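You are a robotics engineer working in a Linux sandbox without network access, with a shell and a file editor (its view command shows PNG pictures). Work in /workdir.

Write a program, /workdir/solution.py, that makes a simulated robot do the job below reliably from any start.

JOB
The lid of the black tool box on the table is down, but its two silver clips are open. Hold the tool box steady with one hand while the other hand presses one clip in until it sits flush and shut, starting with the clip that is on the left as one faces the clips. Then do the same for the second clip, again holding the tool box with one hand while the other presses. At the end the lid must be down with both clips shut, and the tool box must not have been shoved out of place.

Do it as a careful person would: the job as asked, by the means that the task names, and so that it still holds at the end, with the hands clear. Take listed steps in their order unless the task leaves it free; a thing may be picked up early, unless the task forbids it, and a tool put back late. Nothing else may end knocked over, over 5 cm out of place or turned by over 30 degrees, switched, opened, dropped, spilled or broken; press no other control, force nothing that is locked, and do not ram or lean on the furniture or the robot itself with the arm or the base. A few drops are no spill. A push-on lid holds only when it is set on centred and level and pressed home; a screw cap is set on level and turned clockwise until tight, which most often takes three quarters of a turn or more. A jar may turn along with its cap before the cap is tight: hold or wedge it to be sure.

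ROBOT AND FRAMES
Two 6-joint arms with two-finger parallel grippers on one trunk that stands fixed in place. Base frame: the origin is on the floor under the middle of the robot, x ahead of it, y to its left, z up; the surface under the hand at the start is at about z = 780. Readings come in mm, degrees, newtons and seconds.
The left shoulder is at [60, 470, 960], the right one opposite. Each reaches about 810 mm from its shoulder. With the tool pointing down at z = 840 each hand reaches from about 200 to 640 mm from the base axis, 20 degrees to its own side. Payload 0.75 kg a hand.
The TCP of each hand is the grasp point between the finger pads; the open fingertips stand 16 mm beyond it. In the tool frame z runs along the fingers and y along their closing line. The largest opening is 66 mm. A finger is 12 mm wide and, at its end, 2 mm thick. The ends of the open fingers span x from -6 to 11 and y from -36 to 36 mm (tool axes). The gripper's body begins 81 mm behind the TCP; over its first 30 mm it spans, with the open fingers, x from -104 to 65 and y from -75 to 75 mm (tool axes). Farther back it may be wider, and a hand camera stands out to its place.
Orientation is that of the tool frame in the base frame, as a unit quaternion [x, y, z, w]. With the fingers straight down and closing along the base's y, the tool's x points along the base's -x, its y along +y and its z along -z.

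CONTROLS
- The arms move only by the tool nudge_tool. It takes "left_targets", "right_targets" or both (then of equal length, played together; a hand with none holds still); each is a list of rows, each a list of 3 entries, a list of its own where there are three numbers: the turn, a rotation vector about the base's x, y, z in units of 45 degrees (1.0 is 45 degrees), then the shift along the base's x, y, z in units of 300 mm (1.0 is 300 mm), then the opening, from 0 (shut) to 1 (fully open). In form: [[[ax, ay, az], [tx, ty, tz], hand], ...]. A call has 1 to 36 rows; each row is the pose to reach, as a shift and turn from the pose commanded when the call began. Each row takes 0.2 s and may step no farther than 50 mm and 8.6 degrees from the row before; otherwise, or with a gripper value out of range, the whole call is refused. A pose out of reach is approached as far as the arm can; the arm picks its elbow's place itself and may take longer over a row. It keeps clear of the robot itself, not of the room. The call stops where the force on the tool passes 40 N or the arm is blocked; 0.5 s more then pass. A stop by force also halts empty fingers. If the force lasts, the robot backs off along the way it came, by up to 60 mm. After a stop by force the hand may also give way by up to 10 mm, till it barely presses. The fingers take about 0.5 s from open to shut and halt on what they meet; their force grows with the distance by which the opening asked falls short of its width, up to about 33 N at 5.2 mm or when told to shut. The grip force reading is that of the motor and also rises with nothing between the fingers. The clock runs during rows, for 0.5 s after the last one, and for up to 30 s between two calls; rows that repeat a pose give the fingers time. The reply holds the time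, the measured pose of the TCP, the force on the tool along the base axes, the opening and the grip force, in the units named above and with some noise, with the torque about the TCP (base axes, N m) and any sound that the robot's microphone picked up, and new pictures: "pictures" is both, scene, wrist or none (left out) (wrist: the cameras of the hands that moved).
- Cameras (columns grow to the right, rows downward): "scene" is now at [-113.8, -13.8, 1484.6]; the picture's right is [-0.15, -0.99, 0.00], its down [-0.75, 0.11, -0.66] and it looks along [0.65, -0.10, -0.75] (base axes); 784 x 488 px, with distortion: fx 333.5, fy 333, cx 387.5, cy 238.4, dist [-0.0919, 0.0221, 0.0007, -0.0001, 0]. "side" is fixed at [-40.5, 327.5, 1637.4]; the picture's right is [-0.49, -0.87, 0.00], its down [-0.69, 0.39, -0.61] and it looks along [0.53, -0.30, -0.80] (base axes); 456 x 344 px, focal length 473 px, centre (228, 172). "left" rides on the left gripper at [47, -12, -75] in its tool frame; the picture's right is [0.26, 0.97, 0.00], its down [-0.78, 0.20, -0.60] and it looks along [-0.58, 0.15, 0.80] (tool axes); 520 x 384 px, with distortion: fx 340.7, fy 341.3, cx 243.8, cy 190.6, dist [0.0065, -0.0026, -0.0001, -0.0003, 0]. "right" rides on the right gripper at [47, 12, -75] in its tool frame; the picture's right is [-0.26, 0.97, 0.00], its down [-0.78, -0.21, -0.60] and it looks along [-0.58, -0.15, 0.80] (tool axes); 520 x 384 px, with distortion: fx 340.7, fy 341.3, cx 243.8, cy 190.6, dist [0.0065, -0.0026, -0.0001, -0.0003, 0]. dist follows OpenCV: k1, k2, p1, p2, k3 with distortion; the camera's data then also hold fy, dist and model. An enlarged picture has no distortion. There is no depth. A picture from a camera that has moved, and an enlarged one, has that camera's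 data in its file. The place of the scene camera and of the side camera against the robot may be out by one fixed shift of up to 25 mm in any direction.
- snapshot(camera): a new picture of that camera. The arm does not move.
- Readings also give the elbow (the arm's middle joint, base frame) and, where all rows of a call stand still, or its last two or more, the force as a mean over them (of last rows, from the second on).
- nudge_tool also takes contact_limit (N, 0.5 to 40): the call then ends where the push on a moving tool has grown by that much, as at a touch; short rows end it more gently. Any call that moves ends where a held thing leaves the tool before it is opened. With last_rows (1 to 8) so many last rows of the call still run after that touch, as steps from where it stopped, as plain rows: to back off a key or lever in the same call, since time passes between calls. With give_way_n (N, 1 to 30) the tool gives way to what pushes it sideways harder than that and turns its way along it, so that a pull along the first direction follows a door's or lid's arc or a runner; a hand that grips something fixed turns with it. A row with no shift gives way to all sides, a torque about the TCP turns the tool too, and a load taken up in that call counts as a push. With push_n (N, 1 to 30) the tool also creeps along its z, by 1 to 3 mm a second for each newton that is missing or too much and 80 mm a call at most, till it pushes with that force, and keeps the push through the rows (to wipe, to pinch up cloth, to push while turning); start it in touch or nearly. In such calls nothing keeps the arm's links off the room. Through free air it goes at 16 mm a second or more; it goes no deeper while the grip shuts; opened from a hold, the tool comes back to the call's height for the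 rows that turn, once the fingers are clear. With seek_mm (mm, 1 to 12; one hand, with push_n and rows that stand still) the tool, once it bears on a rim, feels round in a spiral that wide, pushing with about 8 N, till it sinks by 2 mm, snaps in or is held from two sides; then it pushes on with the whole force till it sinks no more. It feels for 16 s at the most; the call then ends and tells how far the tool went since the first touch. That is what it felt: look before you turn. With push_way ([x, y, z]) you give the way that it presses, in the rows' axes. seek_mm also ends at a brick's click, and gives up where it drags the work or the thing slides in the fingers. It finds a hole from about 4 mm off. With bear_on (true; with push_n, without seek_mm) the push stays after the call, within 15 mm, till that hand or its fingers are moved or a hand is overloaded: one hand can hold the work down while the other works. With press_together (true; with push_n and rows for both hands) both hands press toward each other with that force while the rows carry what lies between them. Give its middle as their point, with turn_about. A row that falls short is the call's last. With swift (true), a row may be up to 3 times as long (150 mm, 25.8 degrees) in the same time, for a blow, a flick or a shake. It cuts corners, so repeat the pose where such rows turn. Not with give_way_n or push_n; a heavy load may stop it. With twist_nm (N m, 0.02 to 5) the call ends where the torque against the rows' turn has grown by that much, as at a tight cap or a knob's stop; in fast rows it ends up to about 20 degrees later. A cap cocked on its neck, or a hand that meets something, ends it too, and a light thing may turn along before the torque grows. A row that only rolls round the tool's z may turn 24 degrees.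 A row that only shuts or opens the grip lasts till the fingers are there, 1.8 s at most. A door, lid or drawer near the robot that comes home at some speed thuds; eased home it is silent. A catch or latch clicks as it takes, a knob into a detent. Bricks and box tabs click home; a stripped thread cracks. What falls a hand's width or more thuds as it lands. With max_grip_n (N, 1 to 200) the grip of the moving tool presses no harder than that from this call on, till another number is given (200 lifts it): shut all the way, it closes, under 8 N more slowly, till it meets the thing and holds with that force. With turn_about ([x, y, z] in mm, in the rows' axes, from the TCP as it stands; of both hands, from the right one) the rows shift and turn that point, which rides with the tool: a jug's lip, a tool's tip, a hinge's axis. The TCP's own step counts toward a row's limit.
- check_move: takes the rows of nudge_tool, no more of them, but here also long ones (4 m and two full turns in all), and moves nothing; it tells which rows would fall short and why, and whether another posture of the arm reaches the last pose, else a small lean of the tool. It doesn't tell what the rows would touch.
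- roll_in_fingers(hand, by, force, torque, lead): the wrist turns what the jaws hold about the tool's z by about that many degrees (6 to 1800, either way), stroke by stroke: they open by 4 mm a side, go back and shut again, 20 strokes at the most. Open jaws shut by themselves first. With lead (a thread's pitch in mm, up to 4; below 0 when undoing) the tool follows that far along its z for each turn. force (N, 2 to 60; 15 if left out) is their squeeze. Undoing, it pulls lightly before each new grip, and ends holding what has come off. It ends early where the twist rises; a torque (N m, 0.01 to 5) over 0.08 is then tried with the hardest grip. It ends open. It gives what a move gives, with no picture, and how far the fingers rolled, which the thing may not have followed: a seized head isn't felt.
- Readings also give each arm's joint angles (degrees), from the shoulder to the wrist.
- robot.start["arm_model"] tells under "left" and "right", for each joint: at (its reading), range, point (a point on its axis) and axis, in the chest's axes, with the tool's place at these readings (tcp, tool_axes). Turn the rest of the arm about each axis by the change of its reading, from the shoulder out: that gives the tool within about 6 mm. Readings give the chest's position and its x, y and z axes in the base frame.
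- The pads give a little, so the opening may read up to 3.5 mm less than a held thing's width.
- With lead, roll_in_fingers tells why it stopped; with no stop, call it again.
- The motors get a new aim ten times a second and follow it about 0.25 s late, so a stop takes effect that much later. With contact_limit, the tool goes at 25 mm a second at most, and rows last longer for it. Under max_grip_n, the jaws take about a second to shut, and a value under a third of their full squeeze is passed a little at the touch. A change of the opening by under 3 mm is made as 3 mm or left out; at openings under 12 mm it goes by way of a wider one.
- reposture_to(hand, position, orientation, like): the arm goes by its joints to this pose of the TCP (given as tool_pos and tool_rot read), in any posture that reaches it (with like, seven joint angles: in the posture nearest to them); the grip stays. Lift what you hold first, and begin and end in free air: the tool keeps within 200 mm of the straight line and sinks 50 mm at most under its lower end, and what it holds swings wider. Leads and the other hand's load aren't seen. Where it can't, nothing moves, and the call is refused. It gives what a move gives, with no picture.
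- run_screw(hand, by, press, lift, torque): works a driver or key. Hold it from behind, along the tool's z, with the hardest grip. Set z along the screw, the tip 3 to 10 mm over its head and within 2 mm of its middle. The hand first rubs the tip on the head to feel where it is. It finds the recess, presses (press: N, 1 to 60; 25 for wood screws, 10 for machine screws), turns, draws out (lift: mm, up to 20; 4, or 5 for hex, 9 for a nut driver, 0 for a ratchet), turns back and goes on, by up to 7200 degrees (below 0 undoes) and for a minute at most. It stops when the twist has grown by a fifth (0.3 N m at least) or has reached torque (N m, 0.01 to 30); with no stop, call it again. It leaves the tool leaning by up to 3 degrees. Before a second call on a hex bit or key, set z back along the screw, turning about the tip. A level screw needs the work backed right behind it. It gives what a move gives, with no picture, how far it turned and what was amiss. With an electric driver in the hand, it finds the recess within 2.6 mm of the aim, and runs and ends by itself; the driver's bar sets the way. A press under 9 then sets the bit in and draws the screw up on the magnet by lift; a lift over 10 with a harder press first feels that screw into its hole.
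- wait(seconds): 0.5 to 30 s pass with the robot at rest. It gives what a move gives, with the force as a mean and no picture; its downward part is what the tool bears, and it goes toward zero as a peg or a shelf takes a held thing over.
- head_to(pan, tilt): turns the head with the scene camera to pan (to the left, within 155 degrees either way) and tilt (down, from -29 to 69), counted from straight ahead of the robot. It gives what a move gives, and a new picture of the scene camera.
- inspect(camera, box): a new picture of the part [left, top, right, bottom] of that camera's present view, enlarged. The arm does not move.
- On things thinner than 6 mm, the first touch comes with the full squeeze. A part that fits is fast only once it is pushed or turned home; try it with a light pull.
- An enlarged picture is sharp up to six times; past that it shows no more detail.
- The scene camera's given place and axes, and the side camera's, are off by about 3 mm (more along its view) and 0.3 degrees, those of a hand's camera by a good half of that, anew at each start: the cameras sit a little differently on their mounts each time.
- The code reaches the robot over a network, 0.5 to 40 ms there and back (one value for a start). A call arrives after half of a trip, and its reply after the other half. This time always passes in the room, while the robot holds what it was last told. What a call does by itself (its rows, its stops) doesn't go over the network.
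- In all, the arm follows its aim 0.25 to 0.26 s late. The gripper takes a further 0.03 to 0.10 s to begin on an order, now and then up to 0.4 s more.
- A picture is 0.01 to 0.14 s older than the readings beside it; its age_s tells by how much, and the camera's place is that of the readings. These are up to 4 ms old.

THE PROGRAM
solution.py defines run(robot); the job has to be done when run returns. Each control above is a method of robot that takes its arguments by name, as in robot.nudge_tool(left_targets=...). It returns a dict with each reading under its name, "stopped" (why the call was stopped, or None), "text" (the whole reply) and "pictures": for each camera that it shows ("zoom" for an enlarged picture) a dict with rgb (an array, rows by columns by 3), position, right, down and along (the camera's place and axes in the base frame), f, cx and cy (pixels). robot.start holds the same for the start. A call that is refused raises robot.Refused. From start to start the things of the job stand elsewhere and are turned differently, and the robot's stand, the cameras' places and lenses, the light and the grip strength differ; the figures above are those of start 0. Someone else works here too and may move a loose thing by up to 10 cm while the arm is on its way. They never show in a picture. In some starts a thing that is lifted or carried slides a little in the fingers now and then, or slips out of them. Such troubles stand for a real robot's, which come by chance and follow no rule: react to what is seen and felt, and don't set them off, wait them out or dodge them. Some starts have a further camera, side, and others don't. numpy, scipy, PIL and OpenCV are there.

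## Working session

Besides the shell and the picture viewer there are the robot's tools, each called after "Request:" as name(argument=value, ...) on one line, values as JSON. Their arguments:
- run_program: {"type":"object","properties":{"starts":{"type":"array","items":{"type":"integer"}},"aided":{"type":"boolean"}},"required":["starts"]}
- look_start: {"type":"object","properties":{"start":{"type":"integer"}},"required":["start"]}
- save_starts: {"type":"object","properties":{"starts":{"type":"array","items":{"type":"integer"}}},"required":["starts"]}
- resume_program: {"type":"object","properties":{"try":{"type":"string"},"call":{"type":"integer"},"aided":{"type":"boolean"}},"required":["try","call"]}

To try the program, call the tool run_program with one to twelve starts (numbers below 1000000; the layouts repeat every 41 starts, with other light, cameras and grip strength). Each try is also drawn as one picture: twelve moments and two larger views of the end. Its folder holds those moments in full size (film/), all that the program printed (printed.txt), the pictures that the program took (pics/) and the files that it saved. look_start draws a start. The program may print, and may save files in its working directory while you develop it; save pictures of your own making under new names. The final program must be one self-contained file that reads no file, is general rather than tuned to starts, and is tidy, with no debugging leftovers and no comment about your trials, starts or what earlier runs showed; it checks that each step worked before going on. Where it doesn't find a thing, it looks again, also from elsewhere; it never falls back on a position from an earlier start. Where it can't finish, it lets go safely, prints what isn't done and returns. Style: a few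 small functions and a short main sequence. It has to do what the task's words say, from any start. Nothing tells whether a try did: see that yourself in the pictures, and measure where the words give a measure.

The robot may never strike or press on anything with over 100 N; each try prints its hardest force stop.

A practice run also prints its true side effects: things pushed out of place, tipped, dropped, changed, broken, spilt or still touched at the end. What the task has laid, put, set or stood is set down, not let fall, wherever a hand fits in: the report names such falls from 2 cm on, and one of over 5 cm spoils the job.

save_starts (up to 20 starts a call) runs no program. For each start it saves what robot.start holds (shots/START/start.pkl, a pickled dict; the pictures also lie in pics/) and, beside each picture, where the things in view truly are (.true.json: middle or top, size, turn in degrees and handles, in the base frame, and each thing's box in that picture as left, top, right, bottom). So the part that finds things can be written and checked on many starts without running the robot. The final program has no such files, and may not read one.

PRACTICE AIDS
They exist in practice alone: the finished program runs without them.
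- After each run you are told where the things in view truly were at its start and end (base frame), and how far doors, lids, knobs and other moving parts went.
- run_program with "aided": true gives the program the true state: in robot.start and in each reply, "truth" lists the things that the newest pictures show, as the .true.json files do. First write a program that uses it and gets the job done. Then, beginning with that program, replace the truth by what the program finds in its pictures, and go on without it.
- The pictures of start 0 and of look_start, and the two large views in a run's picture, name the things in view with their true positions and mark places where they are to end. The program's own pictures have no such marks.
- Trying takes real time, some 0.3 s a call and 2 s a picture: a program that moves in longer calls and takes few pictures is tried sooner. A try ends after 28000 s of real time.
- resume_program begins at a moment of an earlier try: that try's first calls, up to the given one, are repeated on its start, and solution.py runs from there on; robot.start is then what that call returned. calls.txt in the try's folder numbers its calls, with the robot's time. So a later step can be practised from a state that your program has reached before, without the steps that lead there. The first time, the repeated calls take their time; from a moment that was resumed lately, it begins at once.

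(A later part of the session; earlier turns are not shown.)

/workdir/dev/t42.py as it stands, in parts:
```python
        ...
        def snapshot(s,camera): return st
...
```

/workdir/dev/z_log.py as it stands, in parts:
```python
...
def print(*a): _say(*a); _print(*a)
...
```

View /workdir/runs/035_start979367/film.png

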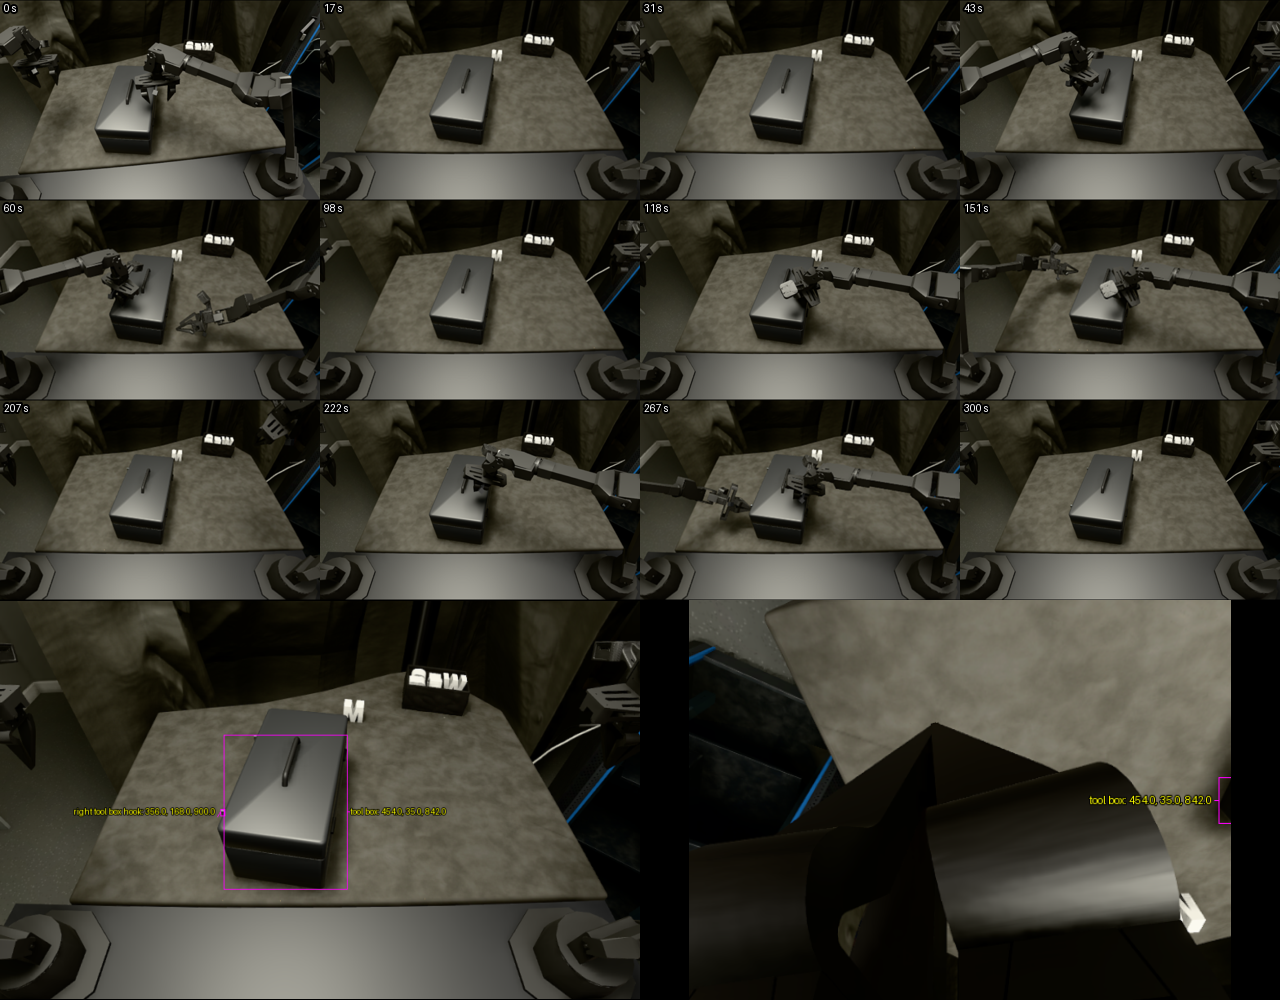

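View /workdir/runs/035_start979367/pics/036_right.png

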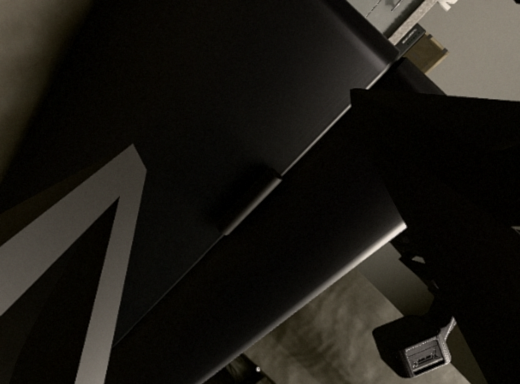

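Request:
run_program(starts=[416582,430674,171294,875372,910605,577504,417927,410451,284729,572557,297906,116801])

```text
start 416582: the program ran to its end; ended at 213 s after 112 calls; force stops 1, the hardest at 40 N; side effects: none; picture: runs/036_start416582/film.png
truly, at the start (base frame, mm): tool box middle [455.0, -63.0, 842.0], turned -101.0 degrees; left tool box hook middle [367.0, 88.0, 870.0], turned to 90.0 degrees (shut 0.0, open 90.0); right tool box hook middle [318.0, -171.0, 870.0], turned to 90.0 degrees (shut 0.0, open 90.0); tool box lid middle [450.0, -62.0, 946.0], turned to -0.0 degrees (shut 0.0, open 105.0)
truly, at the end (base frame, mm): tool box middle [464.0, -65.0, 842.0], turned -102.0 degrees; left tool box hook middle [376.0, 75.0, 900.0], turned to 0.4 degrees (shut 0.0, open 90.0); right tool box hook middle [327.0, -157.0, 900.0], turned to 0.1 degrees (shut 0.0, open 90.0)
truly, parts that move: left tool box hook turns from 0 (shut) to 90 (open) degrees: 90 at the start, -0 to 90 on the way, 0.4 at the end; right tool box hook turns from 0 (shut) to 90 (open) degrees: 90 at the start, -0 to 90 on the way, 0.1 at the end; tool box lid turns from 0 (shut) to 105 (open) degrees: -0 at the start, -0 to -0 on the way, -0 at the end
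Both clips are shut and the box is in its place.

start 430674: the program ran to its end; ended at 461 s after 294 calls; force stops 3, the hardest at 40 N; side effects: none; picture: runs/036_start430674/film.png
truly, at the start (base frame, mm): tool box middle [447.0, 287.0, 842.0], turned 25.0 degrees; left tool box hook middle [377.0, 127.0, 870.0], turned to 90.0 degrees (shut 0.0, open 90.0); right tool box hook middle [615.0, 240.0, 870.0], turned to 90.0 degrees (shut 0.0, open 90.0); tool box lid middle [449.0, 282.0, 946.0], turned to -0.0 degrees (shut 0.0, open 105.0)
truly, at the end (base frame, mm): tool box middle [454.0, 283.0, 842.0], turned 24.0 degrees; left tool box hook middle [392.0, 129.0, 900.0], turned to 1.0 degrees (shut 0.0, open 90.0); right tool box hook middle [609.0, 227.0, 900.0], turned to 0.2 degrees (shut 0.0, open 90.0); tool box lid middle [456.0, 278.0, 946.0], turned to -0.0 degrees (shut 0.0, open 105.0); swing handle middle [646.0, -510.0, 1167.0], turned to 38.0 degrees (shut 0.0, open 50.0)
truly, parts that move: left tool box hook turns from 0 (shut) to 90 (open) degrees: 90 at the start, 0 to 90 on the way, 1 at the end; right tool box hook turns from 0 (shut) to 90 (open) degrees: 90 at the start, -0 to 90 on the way, 0.2 at the end; tool box lid turns from 0 (shut) to 105 (open) degrees: -0 at the start, -0 to -0 on the way, -0 at the end; swing handle turns from 0 (shut) to 50 (open) degrees: 38 at the start, 38 to 38 on the way, 38 at the end
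shutting the right clip: the right hand was held up (stopped in row 1 (right hand): the force on the tool passed its limit at 40 N (the readings are from after the stop); the commanded pose is now the measured one)
Both clips are shut and the box is in its place.

start 171294: the program ran to its end; ended at 346 s after 223 calls; force stops 0; side effects: none; picture: runs/036_start171294/film.png
truly, at the start (base frame, mm): tool box middle [427.0, 24.0, 842.0], turned 56.0 degrees; left tool box hook middle [448.0, -150.0, 870.0], turned to 90.0 degrees (shut 0.0, open 90.0); right tool box hook middle [597.0, 68.0, 870.0], turned to 90.0 degrees (shut 0.0, open 90.0); tool box lid middle [431.0, 21.0, 946.0], turned to -0.0 degrees (shut 0.0, open 105.0)
truly, at the end (base frame, mm): tool box middle [425.0, 23.0, 842.0], turned 57.0 degrees; left tool box hook middle [455.0, -139.0, 900.0], turned to 0.7 degrees (shut 0.0, open 90.0); right tool box hook middle [586.0, 59.0, 900.0], turned to 0.4 degrees (shut 0.0, open 90.0)
truly, parts that move: left tool box hook turns from 0 (shut) to 90 (open) degrees: 90 at the start, -0 to 90 on the way, 0.7 at the end; right tool box hook turns from 0 (shut) to 90 (open) degrees: 90 at the start, -0 to 90 on the way, 0.4 at the end; tool box lid turns from 0 (shut) to 105 (open) degrees: -0 at the start, -0 to -0 on the way, -0 at the end
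Both clips are shut and the box is in its place.

start 875372: the program ran to its end; ended at 210 s after 108 calls; force stops 0; side effects: none; picture: runs/036_start875372/film.png
truly, at the start (base frame, mm): tool box middle [455.0, -63.0, 842.0], turned -101.0 degrees; left tool box hook middle [367.0, 89.0, 870.0], turned to 90.0 degrees (shut 0.0, open 90.0); right tool box hook middle [318.0, -171.0, 870.0], turned to 90.0 degrees (shut 0.0, open 90.0); tool box lid middle [450.0, -62.0, 946.0], turned to -0.0 degrees (shut 0.0, open 105.0)
truly, at the end (base frame, mm): tool box middle [457.0, -63.0, 842.0], turned -101.0 degrees; left tool box hook middle [366.0, 75.0, 900.0], turned to 0.4 degrees (shut 0.0, open 90.0); right tool box hook middle [321.0, -158.0, 900.0], turned to 0.1 degrees (shut 0.0, open 90.0)
truly, parts that move: left tool box hook turns from 0 (shut) to 90 (open) degrees: 90 at the start, -0 to 90 on the way, 0.4 at the end; right tool box hook turns from 0 (shut) to 90 (open) degrees: 90 at the start, -0 to 90 on the way, 0.1 at the end; tool box lid turns from 0 (shut) to 105 (open) degrees: -0 at the start, -0 to -0 on the way, -0 at the end
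Both clips are shut and the box is in its place.

start 910605: the program ran to its end; ended at 347 s after 210 calls; force stops 0; side effects: none; picture: runs/036_start910605/film.png
truly, at the start (base frame, mm): tool box middle [434.0, -65.0, 842.0], turned 126.0 degrees; left tool box hook middle [605.0, -103.0, 870.0], turned to 90.0 degrees (shut 0.0, open 90.0); right tool box hook middle [449.0, 109.0, 870.0], turned to 90.0 degrees (shut 0.0, open 90.0); tool box lid middle [438.0, -62.0, 946.0], turned to -0.0 degrees (shut 0.0, open 105.0)
truly, at the end (base frame, mm): tool box middle [437.0, -67.0, 842.0], turned 126.0 degrees; left tool box hook middle [600.0, -95.0, 900.0], turned to 0.5 degrees (shut 0.0, open 90.0); right tool box hook middle [460.0, 97.0, 900.0], turned to 0.2 degrees (shut 0.0, open 90.0)
truly, parts that move: left tool box hook turns from 0 (shut) to 90 (open) degrees: 90 at the start, -0 to 90 on the way, 0.5 at the end; right tool box hook turns from 0 (shut) to 90 (open) degrees: 90 at the start, -0 to 90 on the way, 0.2 at the end; tool box lid turns from 0 (shut) to 105 (open) degrees: -0 at the start, -0 to -0 on the way, -0 at the end
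Both clips are shut and the box is in its place.

start 577504: the program ran to its end; ended at 247 s after 131 calls; force stops 0; side effects: none; picture: runs/036_start577504/film.png
truly, at the start (base frame, mm): tool box middle [508.0, -82.0, 842.0], turned -90.0 degrees; left tool box hook middle [393.0, 50.0, 870.0], turned to 90.0 degrees (shut 0.0, open 90.0); right tool box hook middle [393.0, -214.0, 870.0], turned to 90.0 degrees (shut 0.0, open 90.0); tool box lid middle [503.0, -82.0, 946.0], turned to -0.0 degrees (shut 0.0, open 105.0)
truly, at the end (base frame, mm): tool box middle [514.0, -86.0, 842.0], turned -91.0 degrees; left tool box hook middle [400.0, 34.0, 900.0], turned to 0.5 degrees (shut 0.0, open 90.0); right tool box hook middle [398.0, -203.0, 900.0], turned to 0.1 degrees (shut 0.0, open 90.0)
truly, parts that move: left tool box hook turns from 0 (shut) to 90 (open) degrees: 90 at the start, -0 to 90 on the way, 0.5 at the end; right tool box hook turns from 0 (shut) to 90 (open) degrees: 90 at the start, -0 to 90 on the way, 0.1 at the end; tool box lid turns from 0 (shut) to 105 (open) degrees: -0 at the start, -0 to -0 on the way, -0 at the end
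Both clips are shut and the box is in its place.

start 417927: the program ran to its end; ended at 487 s after 292 calls; force stops 0; side effects: none; picture: runs/036_start417927/film.png
truly, at the start (base frame, mm): tool box middle [461.0, 31.0, 842.0], turned 71.0 degrees; left tool box hook middle [526.0, -131.0, 870.0], turned to 90.0 degrees (shut 0.0, open 90.0); right tool box hook middle [613.0, 118.0, 870.0], turned to 90.0 degrees (shut 0.0, open 90.0); tool box lid middle [466.0, 29.0, 946.0], turned to -0.0 degrees (shut 0.0, open 105.0)
truly, at the end (base frame, mm): tool box middle [462.0, 31.0, 842.0], turned 72.0 degrees; left tool box hook middle [534.0, -117.0, 900.0], turned to 0.8 degrees (shut 0.0, open 90.0); right tool box hook middle [608.0, 108.0, 900.0], turned to 0.2 degrees (shut 0.0, open 90.0)
truly, parts that move: left tool box hook turns from 0 (shut) to 90 (open) degrees: 90 at the start, -0 to 90 on the way, 0.8 at the end; right tool box hook turns from 0 (shut) to 90 (open) degrees: 90 at the start, -0 to 90 on the way, 0.2 at the end; tool box lid turns from 0 (shut) to 105 (open) degrees: -0 at the start, -0 to -0 on the way, -0 at the end
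Both clips are shut and the box is in its place.

start 410451: the program ran to its end; ended at 214 s after 114 calls; force stops 0; side effects: none; picture: runs/036_start410451/film.png
truly, at the start (base frame, mm): tool box middle [452.0, 33.0, 842.0], turned 170.0 degrees; left tool box hook middle [602.0, 125.0, 870.0], turned to 90.0 degrees (shut 0.0, open 90.0); right tool box hook middle [341.0, 169.0, 870.0], turned to 90.0 degrees (shut 0.0, open 90.0); tool box lid middle [453.0, 39.0, 946.0], turned to -0.0 degrees (shut 0.0, open 105.0)
truly, at the end (base frame, mm): tool box middle [453.0, 36.0, 842.0], turned 171.0 degrees; left tool box hook middle [588.0, 131.0, 900.0], turned to 0.3 degrees (shut 0.0, open 90.0); right tool box hook middle [355.0, 169.0, 900.0], turned to 0.1 degrees (shut 0.0, open 90.0)
truly, parts that move: left tool box hook turns from 0 (shut) to 90 (open) degrees: 90 at the start, -0 to 90 on the way, 0.3 at the end; right tool box hook turns from 0 (shut) to 90 (open) degrees: 90 at the start, -0 to 90 on the way, 0.1 at the end; tool box lid turns from 0 (shut) to 105 (open) degrees: -0 at the start, -0 to -0 on the way, -0 at the end
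Both clips are shut and the box is in its place.

start 284729: the program ran to its end; ended at 208 s after 111 calls; force stops 0; side effects: none; picture: runs/036_start284729/film.png
truly, at the start (base frame, mm): tool box middle [479.0, 118.0, 842.0], turned -13.0 degrees; left tool box hook middle [324.0, 37.0, 870.0], turned to 90.0 degrees (shut 0.0, open 90.0); right tool box hook middle [580.0, -24.0, 870.0], turned to 90.0 degrees (shut 0.0, open 90.0); tool box lid middle [478.0, 113.0, 946.0], turned to -0.0 degrees (shut 0.0, open 105.0)
truly, at the end (base frame, mm): tool box middle [482.0, 118.0, 842.0], turned -13.0 degrees; left tool box hook middle [340.0, 32.0, 900.0], turned to 0.4 degrees (shut 0.0, open 90.0); right tool box hook middle [571.0, -21.0, 900.0], turned to 0.1 degrees (shut 0.0, open 90.0)
truly, parts that move: left tool box hook turns from 0 (shut) to 90 (open) degrees: 90 at the start, -0 to 90 on the way, 0.4 at the end; right tool box hook turns from 0 (shut) to 90 (open) degrees: 90 at the start, -0 to 90 on the way, 0.1 at the end; tool box lid turns from 0 (shut) to 105 (open) degrees: -0 at the start, -0 to -0 on the way, -0 at the end
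Both clips are shut and the box is in its place.

start 572557: the program ran to its end; ended at 351 s after 225 calls; force stops 0; side effects: none; picture: runs/036_start572557/film.png
truly, at the start (base frame, mm): tool box middle [509.0, -173.0, 842.0], turned 127.0 degrees; left tool box hook middle [680.0, -210.0, 870.0], turned to 90.0 degrees (shut 0.0, open 90.0); right tool box hook middle [522.0, 1.0, 870.0], turned to 90.0 degrees (shut 0.0, open 90.0); tool box lid middle [513.0, -170.0, 946.0], turned to -0.0 degrees (shut 0.0, open 105.0)
truly, at the end (base frame, mm): tool box middle [509.0, -168.0, 842.0], turned 126.0 degrees; left tool box hook middle [672.0, -196.0, 900.0], turned to 0.5 degrees (shut 0.0, open 90.0); right tool box hook middle [533.0, -4.0, 900.0], turned to 0.2 degrees (shut 0.0, open 90.0); tool box lid middle [513.0, -165.0, 946.0], turned to -0.0 degrees (shut 0.0, open 105.0)
truly, parts that move: left tool box hook turns from 0 (shut) to 90 (open) degrees: 90 at the start, -0 to 90 on the way, 0.5 at the end; right tool box hook turns from 0 (shut) to 90 (open) degrees: 90 at the start, -0 to 90 on the way, 0.2 at the end; tool box lid turns from 0 (shut) to 105 (open) degrees: -0 at the start, -0 to -0 on the way, -0 at the end
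Both clips are shut and the box is in its place.

start 297906: the program ran to its end; ended at 235 s after 130 calls; force stops 0; side effects: none; picture: runs/036_start297906/film.png
truly, at the start (base frame, mm): tool box middle [452.0, 33.0, 842.0], turned 170.0 degrees; left tool box hook middle [602.0, 125.0, 870.0], turned to 90.0 degrees (shut 0.0, open 90.0); right tool box hook middle [341.0, 169.0, 870.0], turned to 90.0 degrees (shut 0.0, open 90.0); tool box lid middle [453.0, 39.0, 946.0], turned to -0.0 degrees (shut 0.0, open 105.0)
truly, at the end (base frame, mm): tool box middle [459.0, 31.0, 842.0], turned 169.0 degrees; left tool box hook middle [598.0, 121.0, 900.0], turned to 0.3 degrees (shut 0.0, open 90.0); right tool box hook middle [365.0, 166.0, 900.0], turned to 0.1 degrees (shut 0.0, open 90.0)
truly, parts that move: left tool box hook turns from 0 (shut) to 90 (open) degrees: 90 at the start, -0 to 90 on the way, 0.3 at the end; right tool box hook turns from 0 (shut) to 90 (open) degrees: 90 at the start, -0 to 90 on the way, 0.1 at the end; tool box lid turns from 0 (shut) to 105 (open) degrees: -0 at the start, -0 to -0 on the way, -0 at the end
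Both clips are shut and the box is in its place.

start 116801: the program ran to its end; ended at 361 s after 244 calls; force stops 0; side effects: none; picture: runs/036_start116801/film.png
truly, at the start (base frame, mm): tool box middle [509.0, -173.0, 842.0], turned 127.0 degrees; left tool box hook middle [680.0, -210.0, 870.0], turned to 90.0 degrees (shut 0.0, open 90.0); right tool box hook middle [522.0, 1.0, 870.0], turned to 90.0 degrees (shut 0.0, open 90.0); tool box lid middle [513.0, -170.0, 946.0], turned to -0.0 degrees (shut 0.0, open 105.0)
truly, at the end (base frame, mm): tool box middle [509.0, -172.0, 842.0], turned 128.0 degrees; left tool box hook middle [673.0, -195.0, 900.0], turned to 0.5 degrees (shut 0.0, open 90.0); right tool box hook middle [528.0, -8.0, 900.0], turned to 0.2 degrees (shut 0.0, open 90.0); tool box lid middle [514.0, -168.0, 946.0], turned to -0.0 degrees (shut 0.0, open 105.0)
truly, parts that move: left tool box hook turns from 0 (shut) to 90 (open) degrees: 90 at the start, -0 to 90 on the way, 0.5 at the end; right tool box hook turns from 0 (shut) to 90 (open) degrees: 90 at the start, -0 to 90 on the way, 0.2 at the end; tool box lid turns from 0 (shut) to 105 (open) degrees: -0 at the start, -0 to -0 on the way, -0 at the end
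Both clips are shut and the box is in its place.
```

```bash
cd /workdir/runs; for d in 036_start416582 036_start430674; do echo == $d; grep -n -i -E "stop|force" $d/calls.txt | cut -c1-260 | head -20; head -5 $d/calls.txt | cut -c1-260; done
```

```text
== 036_start416582
1 1.6 s nudge_tool
2 4.7 s nudge_tool
3 6.0 s nudge_tool
4 8.4 s nudge_tool
5 9.5 s head_to
== 036_start430674
1 1.8 s nudge_tool
2 5.7 s nudge_tool
3 6.6 s nudge_tool
4 7.9 s nudge_tool
5 10.3 s nudge_tool
```

View /workdir/runs/036_start430674/film.png

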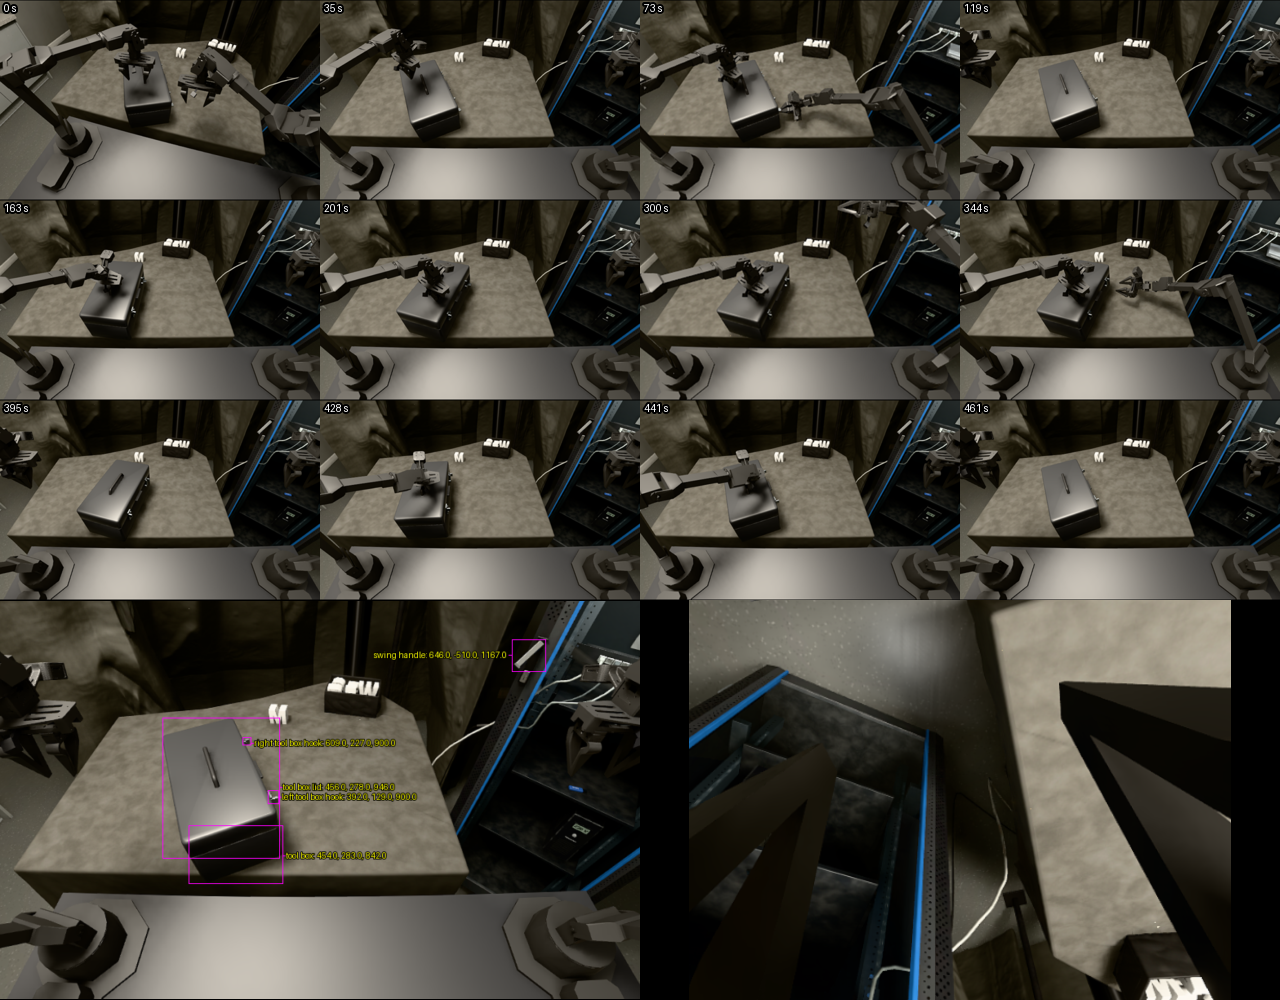

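View /workdir/runs/036_start416582/film.png

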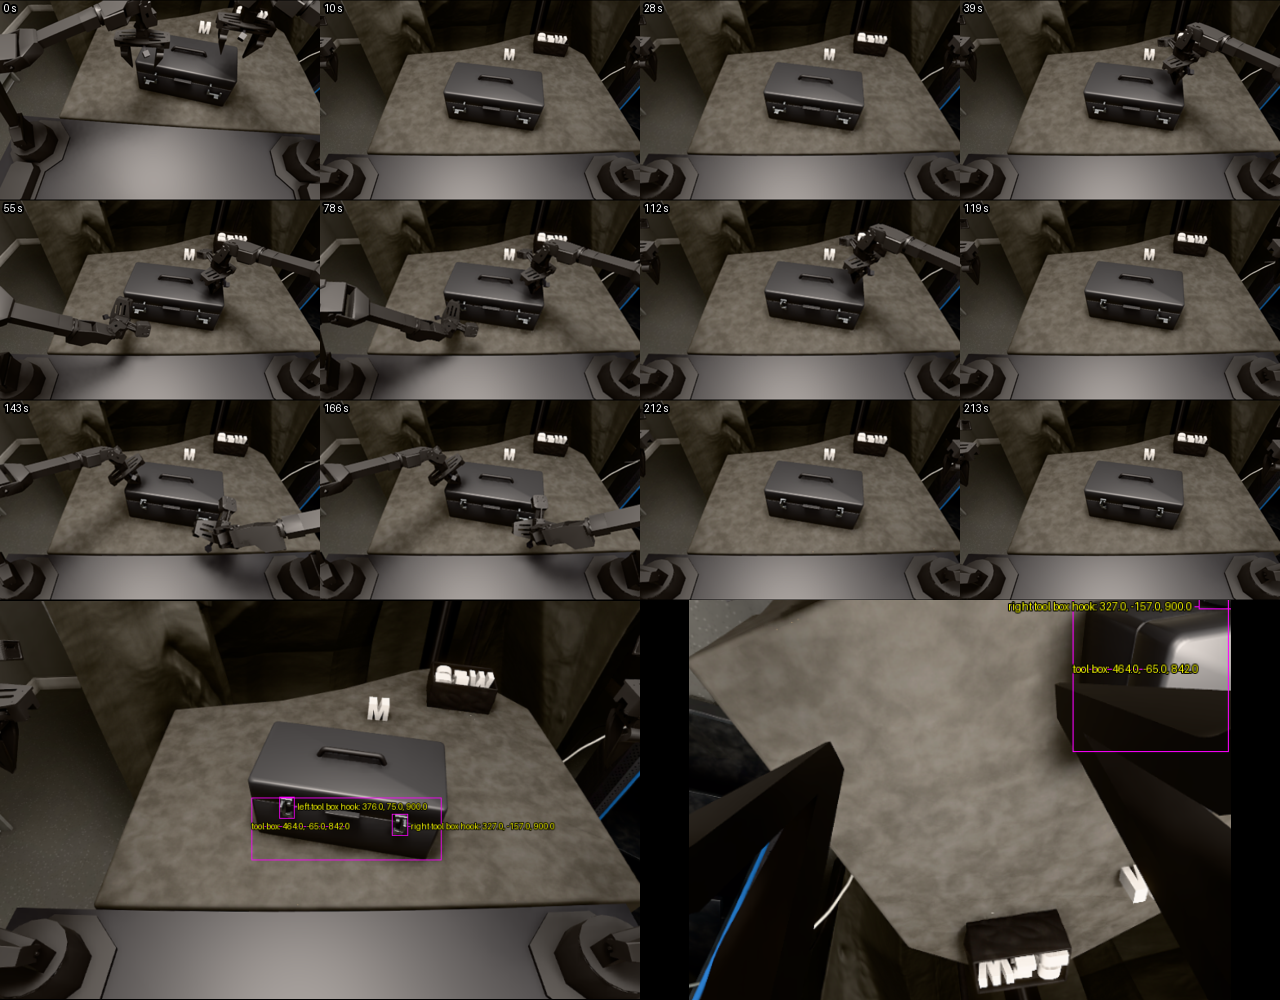

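```bash
cd /workdir/dev; cat mk.sh; cat z_log.py; ls; cat ../runs/036_start416582/calls.txt | awk '{printf "%s:%s:%s  ", $1,$2,$4}'; echo; ls ../runs/036_start416582/pics | grep png | tr '\n' ' '; echo; cat ../runs/036_start430674/calls.txt | awk '{printf "%s:%s:%s  ", $1,$2,substr($4,1,2)}'; echo; ls ../runs/036_start430674/pics | grep png | tr '\n' ' '
```

```text
#!/bin/sh
cd /workdir/dev; cat p[0-9]*.py "$@" > ../solution.py


# ---- dev logging (not part of the final program)
import pickle, time, sys
np.set_printoptions(precision=1,suppress=True,linewidth=170)
_LOG=[]; _T={}; _TXT=[]; _print=print
def _say(*a): _TXT.append(' '.join(map(str,a)))
def print(*a): _say(*a); _print(*a)
def _tell(r):
    for t in r.get('truth',[]):
        if 'tool box' in t['name']: _T[t['name'][:1]+t['name'][-1:]]=t.get('now') if 'now' in t else (*t['centre'][:2],t['yaw'])
    return list(_T.values())
def _b(b): return None if b is None else np.r_[b[:2,3],np.degrees(np.arctan2(b[1,0],b[0,0]))]
_call=Rig.call
def _c(self,c,**a):
    r=_call(self,c,**a); _tell(r)
    if c in('snapshot','inspect') or c=='nudge_tool': _LOG.append((c,a,dict(r,text=r['text'] if r.get('stopped') else ''),dict(self.opening),dict(self.swings),self.box,self.scene_shift.copy(),dict(self.reading,pictures=None)))
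    self.n=getattr(self,'n',0)+1
    if r.get('stopped'): print('  STOP',self.n,r['stopped'][:120])
    return r
Rig.call=_c
_fit=View.fit; _S=[0]
def _f(self,*a,**k):
    r=_fit(self,*a,**k); _S[0]=r[2]; return r
View.fit=_f
def _wrap(owner,name,say):
    f=getattr(owner,name)
    def g(*a,**k):
        r=f(*a,**k); _say(name[:6],say(r,*a)); return r
    setattr(owner,name,g)
class _G:
    def __getattr__(s,k): return globals()[k]
    def __setattr__(s,k,v): globals()[k]=v
_wrap(Rig,'locate',lambda r,rig:f'#{rig.n} {_b(rig.box)} {_S[0]:.2f} {_tell({})}')
_wrap(Rig,'fit_by_hand',lambda r,rig,h,v,*a:f'#{rig.n} {h} {_S[0]:.2f} {change(rig.box@inv(r[0])@rig.tip(h),rig.tip(h))[0]} {change(rig.box,r[0])[1]}')
_wrap(_G(),'read_swing',lambda r,*a:f'{r[0]} {r[1]:.2f} {_tell({})}')
_wrap(_G(),'plan_swivel',lambda r,b,h,*s:f'{_b(r)} {_b(r)-_b(h)}')
_wrap(_G(),'hold_box',lambda r,rig,h,p:f'{h} {p[:2,3]} {change(rig.box@p,rig.tip(h))[0]}')
_wrap(_G(),'take_handle',lambda r,rig,h,p:f'{h} {p[:3,2]*10} {change(rig.box@p,rig.tip(h))[0]} {rig.reading[h+"_grip_width"]}')
_wrap(_G(),'press',lambda r,rig,p,*a:f'{p.presser} c{p.cost:.0f} z{p.entry[:3,2]*10} x{p.entry[:3,0]*10} r{inverse(p.presser,rig.box@p.entry)[1]:.0f}')
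_wrap(Rig,'sweep',lambda r,rig,h,t:f'#{rig.n} {r} {change(t[-1],rig.tip(h))[0]@rig.box[:3,:3]}')
_run=run
def run(robot):
    try: _run(robot)
    finally:
        pickle.dump(_LOG,open('log.pkl','wb'))
        open('full.txt','w').write('\n'.join(_TXT)+'\n')
ba.py
calib.pkl
calib.py
dv.py
e1.py
e2.py
e3.py
e4.py
e5.py
e6.py
e7.py
feas.py
feas2.py
final_v1.py.txt
final_v2.py.txt
kin.py
lib0.py
lib1.py
mk.sh
model0.py
mont.py
ov.py
p1_geom.py
p2_vis.py
p3_plan.py
p4_robot.py
p5_job.py
sm.py
t1.py
t10.py
t11.py
t12.py
t13.py
t14.py
t15.py
t16.py
t17.py
t18.py
t2.py
t20.py
t21.py
t22.py
t23.py
t24.py
t25.py
t26.py
t27.py
t28.py
t29.py
t3.py
t30.py
t31.py
t32.py
t33.py
t34.py
t35.py
t36.py
t37.py
t38.py
t39.py
t4.py
t40.py
t41.py
t42.py
t43.py
t44.py
t45.py
t46.py
t47.py
t48.py
t49.py
t5.py
t50.py
t51.py
t52.py
t6.py
t7.py
t8.py
t9.py
x1.py
x2.py
z_fake.py
z_log.py
1:1.6:nudge_tool  2:4.7:nudge_tool  3:6.0:nudge_tool  4:8.4:nudge_tool  5:9.5:head_to  6:9.5:snapshot  7:14.3:inspect  8:14.7:snapshot  9:19.5:nudge_tool  10:20.9:nudge_tool  11:20.9:snapshot  12:21.4:snapshot  13:27.8:nudge_tool  14:28.5:nudge_tool  15:28.5:snapshot  16:33.1:nudge_tool  17:37.8:nudge_tool  18:38.7:nudge_tool  19:38.8:snapshot  20:40.8:nudge_tool  21:41.7:nudge_tool  22:44.6:nudge_tool  23:44.7:snapshot  24:51.1:nudge_tool  25:53.3:nudge_tool  26:54.5:nudge_tool  27:54.5:snapshot  28:55.0:snapshot  29:66.6:nudge_tool  30:69.1:nudge_tool  31:69.8:nudge_tool  32:70.6:nudge_tool  33:71.5:nudge_tool  34:72.5:nudge_tool  35:73.4:nudge_tool  36:74.2:nudge_tool  37:75.1:nudge_tool  38:75.8:nudge_tool  39:76.7:nudge_tool  40:77.4:nudge_tool  41:78.2:nudge_tool  42:78.9:nudge_tool  43:79.8:nudge_tool  44:80.6:nudge_tool  45:81.3:nudge_tool  46:82.2:nudge_tool  47:83.2:nudge_tool  48:84.2:nudge_tool  49:85.0:nudge_tool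  50:86.1:nudge_tool  51:87.4:nudge_tool  52:88.4:nudge_tool  53:89.3:nudge_tool  54:90.6:nudge_tool  55:93.0:nudge_tool  56:93.0:snapshot  57:106.1:nudge_tool  58:109.6:nudge_tool  59:110.5:nudge_tool  60:112.1:nudge_tool  61:117.0:nudge_tool  62:118.2:nudge_tool  63:118.2:snapshot  64:118.7:snapshot  65:122.5:nudge_tool  66:128.4:nudge_tool  67:129.6:nudge_tool  68:129.6:snapshot  69:131.3:nudge_tool  70:134.3:nudge_tool  71:134.3:snapshot  72:136.7:nudge_tool  73:142.5:nudge_tool  74:143.6:nudge_tool  75:144.6:nudge_tool  76:144.6:snapshot  77:145.1:snapshot  78:156.3:nudge_tool  79:156.3:snapshot  80:165.8:nudge_tool  81:167.6:nudge_tool  82:168.3:nudge_tool  83:169.3:nudge_tool  84:170.4:nudge_tool  85:171.1:nudge_tool  86:171.9:nudge_tool  87:172.9:nudge_tool  88:173.7:nudge_tool  89:174.6:nudge_tool  90:175.3:nudge_tool  91:176.3:nudge_tool  92:177.0:nudge_tool  93:177.7:nudge_tool  94:178.7:nudge_tool  95:179.6:nudge_tool  96:182.2:nudge_tool  97:183.1:nudge_tool  98:183.8:nudge_tool  99:184.8:nudge_tool  100:185.9:nudge_tool  101:187.4:nudge_tool  102:187.5:snapshot  103:200.3:nudge_tool  104:201.4:nudge_tool  105:202.3:nudge_tool  106:203.9:nudge_tool  107:204.8:nudge_tool  108:210.7:nudge_tool  109:211.6:nudge_tool  110:212.7:nudge_tool  111:212.8:snapshot  112:213.2:snapshot  
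000_left.png 000_right.png 000_scene.png 000_side.png 006_scene.png 007_scene.png 008_zoom.png 009_scene.png 013_scene.png 014_right.png 018_scene.png 023_scene.png 028_scene.png 033_scene.png 034_left.png 067_left.png 077_scene.png 078_scene.png 083_scene.png 086_scene.png 092_scene.png 093_right.png 096_right.png 122_right.png 133_scene.png 134_scene.png 
1:1.8:nu  2:5.7:nu  3:6.6:nu  4:7.9:nu  5:10.3:nu  6:11.6:he  7:11.6:sn  8:16.5:in  9:16.9:sn  10:20.5:nu  11:20.5:sn  12:21.0:sn  13:25.4:nu  14:25.5:sn  15:29.0:nu  16:34.2:nu  17:35.4:nu  18:35.4:sn  19:37.3:nu  20:40.2:nu  21:40.2:sn  22:46.9:nu  23:52.2:nu  24:54.5:nu  25:55.6:nu  26:55.6:sn  27:56.1:sn  28:67.9:nu  29:69.7:nu  30:70.6:nu  31:71.3:nu  32:72.2:nu  33:73.2:nu  34:73.9:nu  35:74.7:nu  36:75.4:nu  37:76.2:nu  38:76.9:nu  39:77.8:nu  40:78.5:nu  41:79.2:nu  42:80.2:nu  43:80.9:nu  44:83.4:nu  45:84.4:nu  46:85.2:nu  47:86.1:nu  48:87.8:nu  49:89.3:nu  50:89.4:sn  51:103.5:nu  52:108.8:nu  53:109.5:nu  54:110.7:nu  55:112.2:nu  56:117.2:nu  57:118.2:nu  58:118.2:sn  59:118.7:sn  60:125.6:nu  61:130.8:nu  62:131.7:nu  63:131.7:sn  64:132.2:sn  65:134.9:nu  66:136.2:nu  67:137.1:nu  68:138.1:nu  69:139.4:nu  70:141.1:nu  71:142.4:nu  72:142.4:sn  73:143.9:nu  74:144.6:nu  75:146.5:nu  76:147.8:nu  77:148.6:nu  78:149.4:nu  79:149.4:sn  80:150.6:nu  81:151.9:nu  82:152.6:nu  83:153.3:nu  84:154.1:nu  85:154.1:sn  86:155.7:nu  87:156.7:nu  88:157.4:nu  89:158.1:nu  90:158.1:sn  91:159.2:nu  92:160.1:nu  93:161.0:nu  94:162.0:nu  95:163.3:nu  96:163.3:sn  97:164.4:nu  98:165.3:nu  99:166.6:nu  100:167.5:nu  101:168.2:nu  102:168.2:sn  103:170.0:nu  104:171.1:nu  105:171.8:nu  106:171.8:sn  107:173.4:nu  108:174.3:nu  109:176.1:nu  110:177.6:nu  111:178.5:nu  112:184.4:nu  113:186.3:nu  114:187.4:nu  115:187.5:sn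  116:189.6:nu  117:194.7:nu  118:195.6:nu  119:195.6:sn  120:197.4:nu  121:198.3:nu  122:201.2:nu  123:201.2:sn  124:207.5:nu  125:210.6:nu  126:212.1:nu  127:212.2:sn  128:212.6:sn  129:221.3:nu  130:222.8:nu  131:223.8:nu  132:224.6:nu  133:225.5:nu  134:226.4:nu  135:227.3:nu  136:228.2:nu  137:229.2:nu  138:230.1:nu  139:231.2:nu  140:232.2:nu  141:233.0:nu  142:233.7:nu  143:234.4:nu  144:235.2:nu  145:235.9:nu  146:237.0:nu  147:237.9:nu  148:238.9:nu  149:240.2:nu  150:241.7:nu  151:241.7:sn  152:252.9:nu  153:254.4:nu  154:256.0:nu  155:256.7:nu  156:257.4:nu  157:258.3:nu  158:259.2:nu  159:260.0:nu  160:260.7:nu  161:261.5:nu  162:262.2:nu  163:263.4:nu  164:264.3:nu  165:265.4:nu  166:266.1:nu  167:267.4:nu  168:269.0:nu  169:269.0:sn  170:280.8:nu  171:282.3:nu  172:283.0:nu  173:283.9:nu  174:285.1:nu  175:286.0:nu  176:286.7:nu  177:287.4:nu  178:288.1:nu  179:289.2:nu  180:289.9:nu  181:290.8:nu  182:291.5:nu  183:292.2:nu  184:293.0:nu  185:294.1:nu  186:299.9:nu  187:305.3:nu  188:306.2:nu  189:307.3:nu  190:308.8:nu  191:314.7:nu  192:315.4:nu  193:316.6:nu  194:316.6:sn  195:322.1:nu  196:323.2:nu  197:323.3:sn  198:325.2:nu  199:326.1:nu  200:329.1:nu  201:329.1:sn  202:331.1:nu  203:337.0:nu  204:342.3:nu  205:343.6:nu  206:344.4:nu  207:344.4:sn  208:344.9:sn  209:353.6:nu  210:355.1:nu  211:355.8:nu  212:356.7:nu  213:357.7:nu  214:358.6:nu  215:359.3:nu  216:360.2:nu  217:360.9:nu  218:361.9:nu  219:362.8:nu  220:363.5:nu  221:364.2:nu  222:364.9:nu  223:365.9:nu  224:367.4:nu  225:368.9:nu  226:368.9:sn  227:382.1:nu  228:386.8:nu  229:387.5:nu  230:389.0:nu  231:389.8:nu  232:394.0:nu  233:394.9:nu  234:394.9:sn  235:395.4:sn  236:397.5:nu  237:403.3:nu  238:404.6:nu  239:405.6:nu  240:405.6:sn  241:406.0:sn  242:408.6:nu  243:410.4:nu  244:411.4:nu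  245:412.7:nu  246:413.4:nu  247:415.1:nu  248:416.4:nu  249:416.4:sn  250:418.0:nu  251:418.7:nu  252:420.6:nu  253:421.6:nu  254:421.6:sn  255:422.7:nu  256:423.6:nu  257:424.6:nu  258:425.3:nu  259:426.4:nu  260:427.5:nu  261:427.6:sn  262:428.7:nu  263:429.6:nu  264:430.6:nu  265:431.3:nu  266:432.6:nu  267:433.3:nu  268:433.3:sn  269:434.7:nu  270:436.0:nu  271:437.1:nu  272:437.1:sn  273:438.4:nu  274:439.4:nu  275:440.1:nu  276:440.8:nu  277:440.8:sn  278:442.3:nu  279:443.4:nu  280:443.5:sn  281:444.8:nu  282:445.5:nu  283:446.2:nu  284:447.0:nu  285:447.7:nu  286:448.4:nu  287:448.4:sn  288:449.7:nu  289:451.1:nu  290:452.6:nu  291:453.7:nu  292:459.6:nu  293:460.9:nu  294:460.9:sn  
000_left.png 000_right.png 000_scene.png 000_side.png 007_scene.png 008_scene.png 009_zoom.png 010_scene.png 012_scene.png 013_left.png 015_scene.png 020_scene.png 023_scene.png 030_scene.png 031_right.png 058_right.png 070_scene.png 071_scene.png 076_scene.png 077_left.png 086_scene.png 093_scene.png 099_scene.png 104_scene.png 110_scene.png 116_scene.png 120_scene.png 130_scene.png 134_scene.png 138_scene.png 143_scene.png 144_right.png 169_right.png 189_right.png 217_scene.png 220_scene.png 224_scene.png 230_scene.png 231_right.png 250_right.png 259_scene.png 260_scene.png 265_scene.png 266_left.png 274_scene.png 279_scene.png 286_scene.png 293_scene.png 297_scene.png 302_scene.png 305_scene.png 312_scene.png 319_scene.png 
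```

```bash
cd /workdir/dev; ./mk.sh z_log.py; md5sum ../solution.py; grep -n "" ../runs/036_start430674/printed.txt
```

```text
3675d3063dd601372fcead10d9d66f4e  ../solution.py
1:shutting the right clip: the right hand was held up (stopped in row 1 (right hand): the force on the tool passed its limit at 40 N (the readings are from after the stop); the commanded pose is now the measured one)
2:Both clips are shut and the box is in its place.
```

Request:
run_program(starts=[416582,430674])

```text
start 416582: the program ran to its end; ended at 210 s after 110 calls; force stops 0; side effects: none; picture: runs/037_start416582/film.png
truly, at the start (base frame, mm): tool box middle [455.0, -63.0, 842.0], turned -101.0 degrees; left tool box hook middle [367.0, 88.0, 870.0], turned to 90.0 degrees (shut 0.0, open 90.0); right tool box hook middle [318.0, -171.0, 870.0], turned to 90.0 degrees (shut 0.0, open 90.0); tool box lid middle [450.0, -62.0, 946.0], turned to -0.0 degrees (shut 0.0, open 105.0)
truly, at the end (base frame, mm): tool box middle [459.0, -64.0, 842.0], turned -101.0 degrees; left tool box hook middle [368.0, 74.0, 900.0], turned to 0.4 degrees (shut 0.0, open 90.0); right tool box hook middle [323.0, -159.0, 900.0], turned to 0.1 degrees (shut 0.0, open 90.0)
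truly, parts that move: left tool box hook turns from 0 (shut) to 90 (open) degrees: 90 at the start, -0 to 90 on the way, 0.4 at the end; right tool box hook turns from 0 (shut) to 90 (open) degrees: 90 at the start, -0 to 90 on the way, 0.1 at the end; tool box lid turns from 0 (shut) to 105 (open) degrees: -0 at the start, -0 to -0 on the way, -0 at the end
Both clips are shut and the box is in its place.

start 430674: the program ran to its end; ended at 357 s after 225 calls; force stops 0; side effects: none; picture: runs/037_start430674/film.png
truly, at the start (base frame, mm): tool box middle [447.0, 287.0, 842.0], turned 25.0 degrees; left tool box hook middle [377.0, 127.0, 870.0], turned to 90.0 degrees (shut 0.0, open 90.0); right tool box hook middle [615.0, 240.0, 870.0], turned to 90.0 degrees (shut 0.0, open 90.0); tool box lid middle [449.0, 282.0, 946.0], turned to -0.0 degrees (shut 0.0, open 105.0)
truly, at the end (base frame, mm): tool box middle [451.0, 285.0, 842.0], turned 25.0 degrees; left tool box hook middle [391.0, 131.0, 900.0], turned to 0.7 degrees (shut 0.0, open 90.0); right tool box hook middle [607.0, 229.0, 900.0], turned to 0.3 degrees (shut 0.0, open 90.0); tool box lid middle [453.0, 280.0, 946.0], turned to -0.0 degrees (shut 0.0, open 105.0); swing handle middle [646.0, -510.0, 1167.0], turned to 38.0 degrees (shut 0.0, open 50.0)
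truly, parts that move: left tool box hook turns from 0 (shut) to 90 (open) degrees: 90 at the start, -0 to 90 on the way, 0.7 at the end; right tool box hook turns from 0 (shut) to 90 (open) degrees: 90 at the start, -0 to 90 on the way, 0.3 at the end; tool box lid turns from 0 (shut) to 105 (open) degrees: -0 at the start, -0 to -0 on the way, -0 at the end; swing handle turns from 0 (shut) to 50 (open) degrees: 38 at the start, 38 to 38 on the way, 38 at the end
Both clips are shut and the box is in its place.
```

```bash
cd /workdir; cat > solution.py <<'EOF'
import numpy as np
def run(robot):
    s = robot.start
    print(s.get("stopped"))
    for k in s:
        if k.startswith(("left_", "right_")) and not k.endswith("elbow"):
            print(k, s[k])
    for t in s.get("truth", []):
        print(t)
    robot.inspect(camera="scene", box=[220, 130, 480, 340])
    for cam in ("left", "right"):
        robot.snapshot(camera=cam)
EOF
sed -n 44,56p runs/036_start416582/calls.txt
```

```text
44 80.6 s nudge_tool
45 81.3 s nudge_tool
46 82.2 s nudge_tool
47 83.2 s nudge_tool
48 84.2 s nudge_tool
49 85.0 s nudge_tool
50 86.1 s nudge_tool
51 87.4 s nudge_tool
52 88.4 s nudge_tool
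53 89.3 s nudge_tool
54 90.6 s nudge_tool
55 93.0 s nudge_tool
56 93.0 s snapshot
```

Request:
resume_program(try="036_start416582", call=50)

```text
start 416582: the program ran to its end; ended at 86 s after 3 calls; force stops 0; side effects: tool box lid is still touched; tool box hook left is still touched; picture: runs/038_start416582/film.png
truly, at the start (base frame, mm): tool box middle [455.0, -63.0, 842.0], turned -101.0 degrees; left tool box hook middle [367.0, 88.0, 870.0], turned to 90.0 degrees (shut 0.0, open 90.0); right tool box hook middle [318.0, -171.0, 870.0], turned to 90.0 degrees (shut 0.0, open 90.0); tool box lid middle [450.0, -62.0, 946.0], turned to -0.0 degrees (shut 0.0, open 105.0)
truly, at the end (base frame, mm): tool box middle [461.0, -66.0, 842.0], turned -102.0 degrees; left tool box hook middle [372.0, 74.0, 900.0], turned to -0.0 degrees (shut 0.0, open 90.0); right tool box hook middle [322.0, -172.0, 870.0], turned to 90.0 degrees (shut 0.0, open 90.0); tool box lid middle [456.0, -65.0, 946.0], turned to -0.0 degrees (shut 0.0, open 105.0)
truly, parts that move: left tool box hook turns from 0 (shut) to 90 (open) degrees: 90 at the start, -0 to 90 on the way, -0 at the end; right tool box hook turns from 0 (shut) to 90 (open) degrees: 90 at the start, 90 to 90 on the way, 90 at the end; tool box lid turns from 0 (shut) to 105 (open) degrees: -0 at the start, -0 to -0 on the way, -0 at the end
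None
left_tool_pos [358.4, 94.8, 905.0]
left_tool_rot [0.724, 0.482, 0.354, 0.346]
left_wrist_force [1.7, 13.4, 7.8]
left_moment [-0.32, -0.1, 0.48]
left_grip_width 0.0
left_grip_force 25.9
left_joint angles [69.3, 19.9, 0.0, 115.9, -87.2, 47.4, 23.8]
right_tool_pos [386.9, -204.6, 974.3]
right_tool_rot [-0.34, 0.94, 0.004, 0.022]
right_wrist_force [-1.4, -4.9, 16.9]
right_still pressing with 12
right_moment [0.2, 0.01, -0.02]
right_grip_width 0.0
right_grip_force 25.7
right_joint angles [39.2, 11.9, 0.0, 91.0, -0.3, 74.6, -0.5]
```

Request:
resume_program(try="036_start416582", call=51)

```text
start 416582: the program ran to its end; ended at 88 s after 3 calls; force stops 1, the hardest at 40 N; side effects: tool box lid is still touched; tool box hook left is still touched; picture: runs/039_start416582/film.png
truly, at the start (base frame, mm): tool box middle [455.0, -63.0, 842.0], turned -101.0 degrees; left tool box hook middle [367.0, 88.0, 870.0], turned to 90.0 degrees (shut 0.0, open 90.0); right tool box hook middle [318.0, -171.0, 870.0], turned to 90.0 degrees (shut 0.0, open 90.0); tool box lid middle [450.0, -62.0, 946.0], turned to -0.0 degrees (shut 0.0, open 105.0)
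truly, at the end (base frame, mm): tool box middle [461.0, -66.0, 842.0], turned -102.0 degrees; left tool box hook middle [372.0, 73.0, 900.0], turned to -0.0 degrees (shut 0.0, open 90.0); right tool box hook middle [322.0, -172.0, 870.0], turned to 90.0 degrees (shut 0.0, open 90.0); tool box lid middle [456.0, -65.0, 946.0], turned to -0.0 degrees (shut 0.0, open 105.0)
truly, parts that move: left tool box hook turns from 0 (shut) to 90 (open) degrees: 90 at the start, -0 to 90 on the way, -0 at the end; right tool box hook turns from 0 (shut) to 90 (open) degrees: 90 at the start, 90 to 90 on the way, 90 at the end; tool box lid turns from 0 (shut) to 105 (open) degrees: -0 at the start, -0 to -0 on the way, -0 at the end
stopped in row 4 (left hand): the force on the tool passed its limit at 40 N (the readings are from after the stop); the commanded pose is now the measured one
left_tool_pos [358.2, 95.1, 904.9]
left_tool_rot [0.723, 0.483, 0.354, 0.344]
left_wrist_force [-1.2, 1.6, 1.0]
left_mean force [-0.38, 25.73, 8.79]
left_moment [-0.11, 0.07, -0.32]
left_grip_width 0.0
left_grip_force 25.6
left_joint angles [69.3, 19.9, 0.0, 115.8, -86.7, 47.5, 23.4]
right_tool_pos [387.1, -204.5, 974.6]
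right_tool_rot [-0.339, 0.94, 0.005, 0.022]
right_wrist_force [3.8, 2.9, 6.0]
right_mean force [-0.45, -3.51, 17.96]
right_moment [-0.1, 0.07, -0.01]
right_grip_width 0.0
right_grip_force 25.4
right_joint angles [39.2, 11.9, 0.0, 91.1, -0.3, 74.6, -0.5]
```

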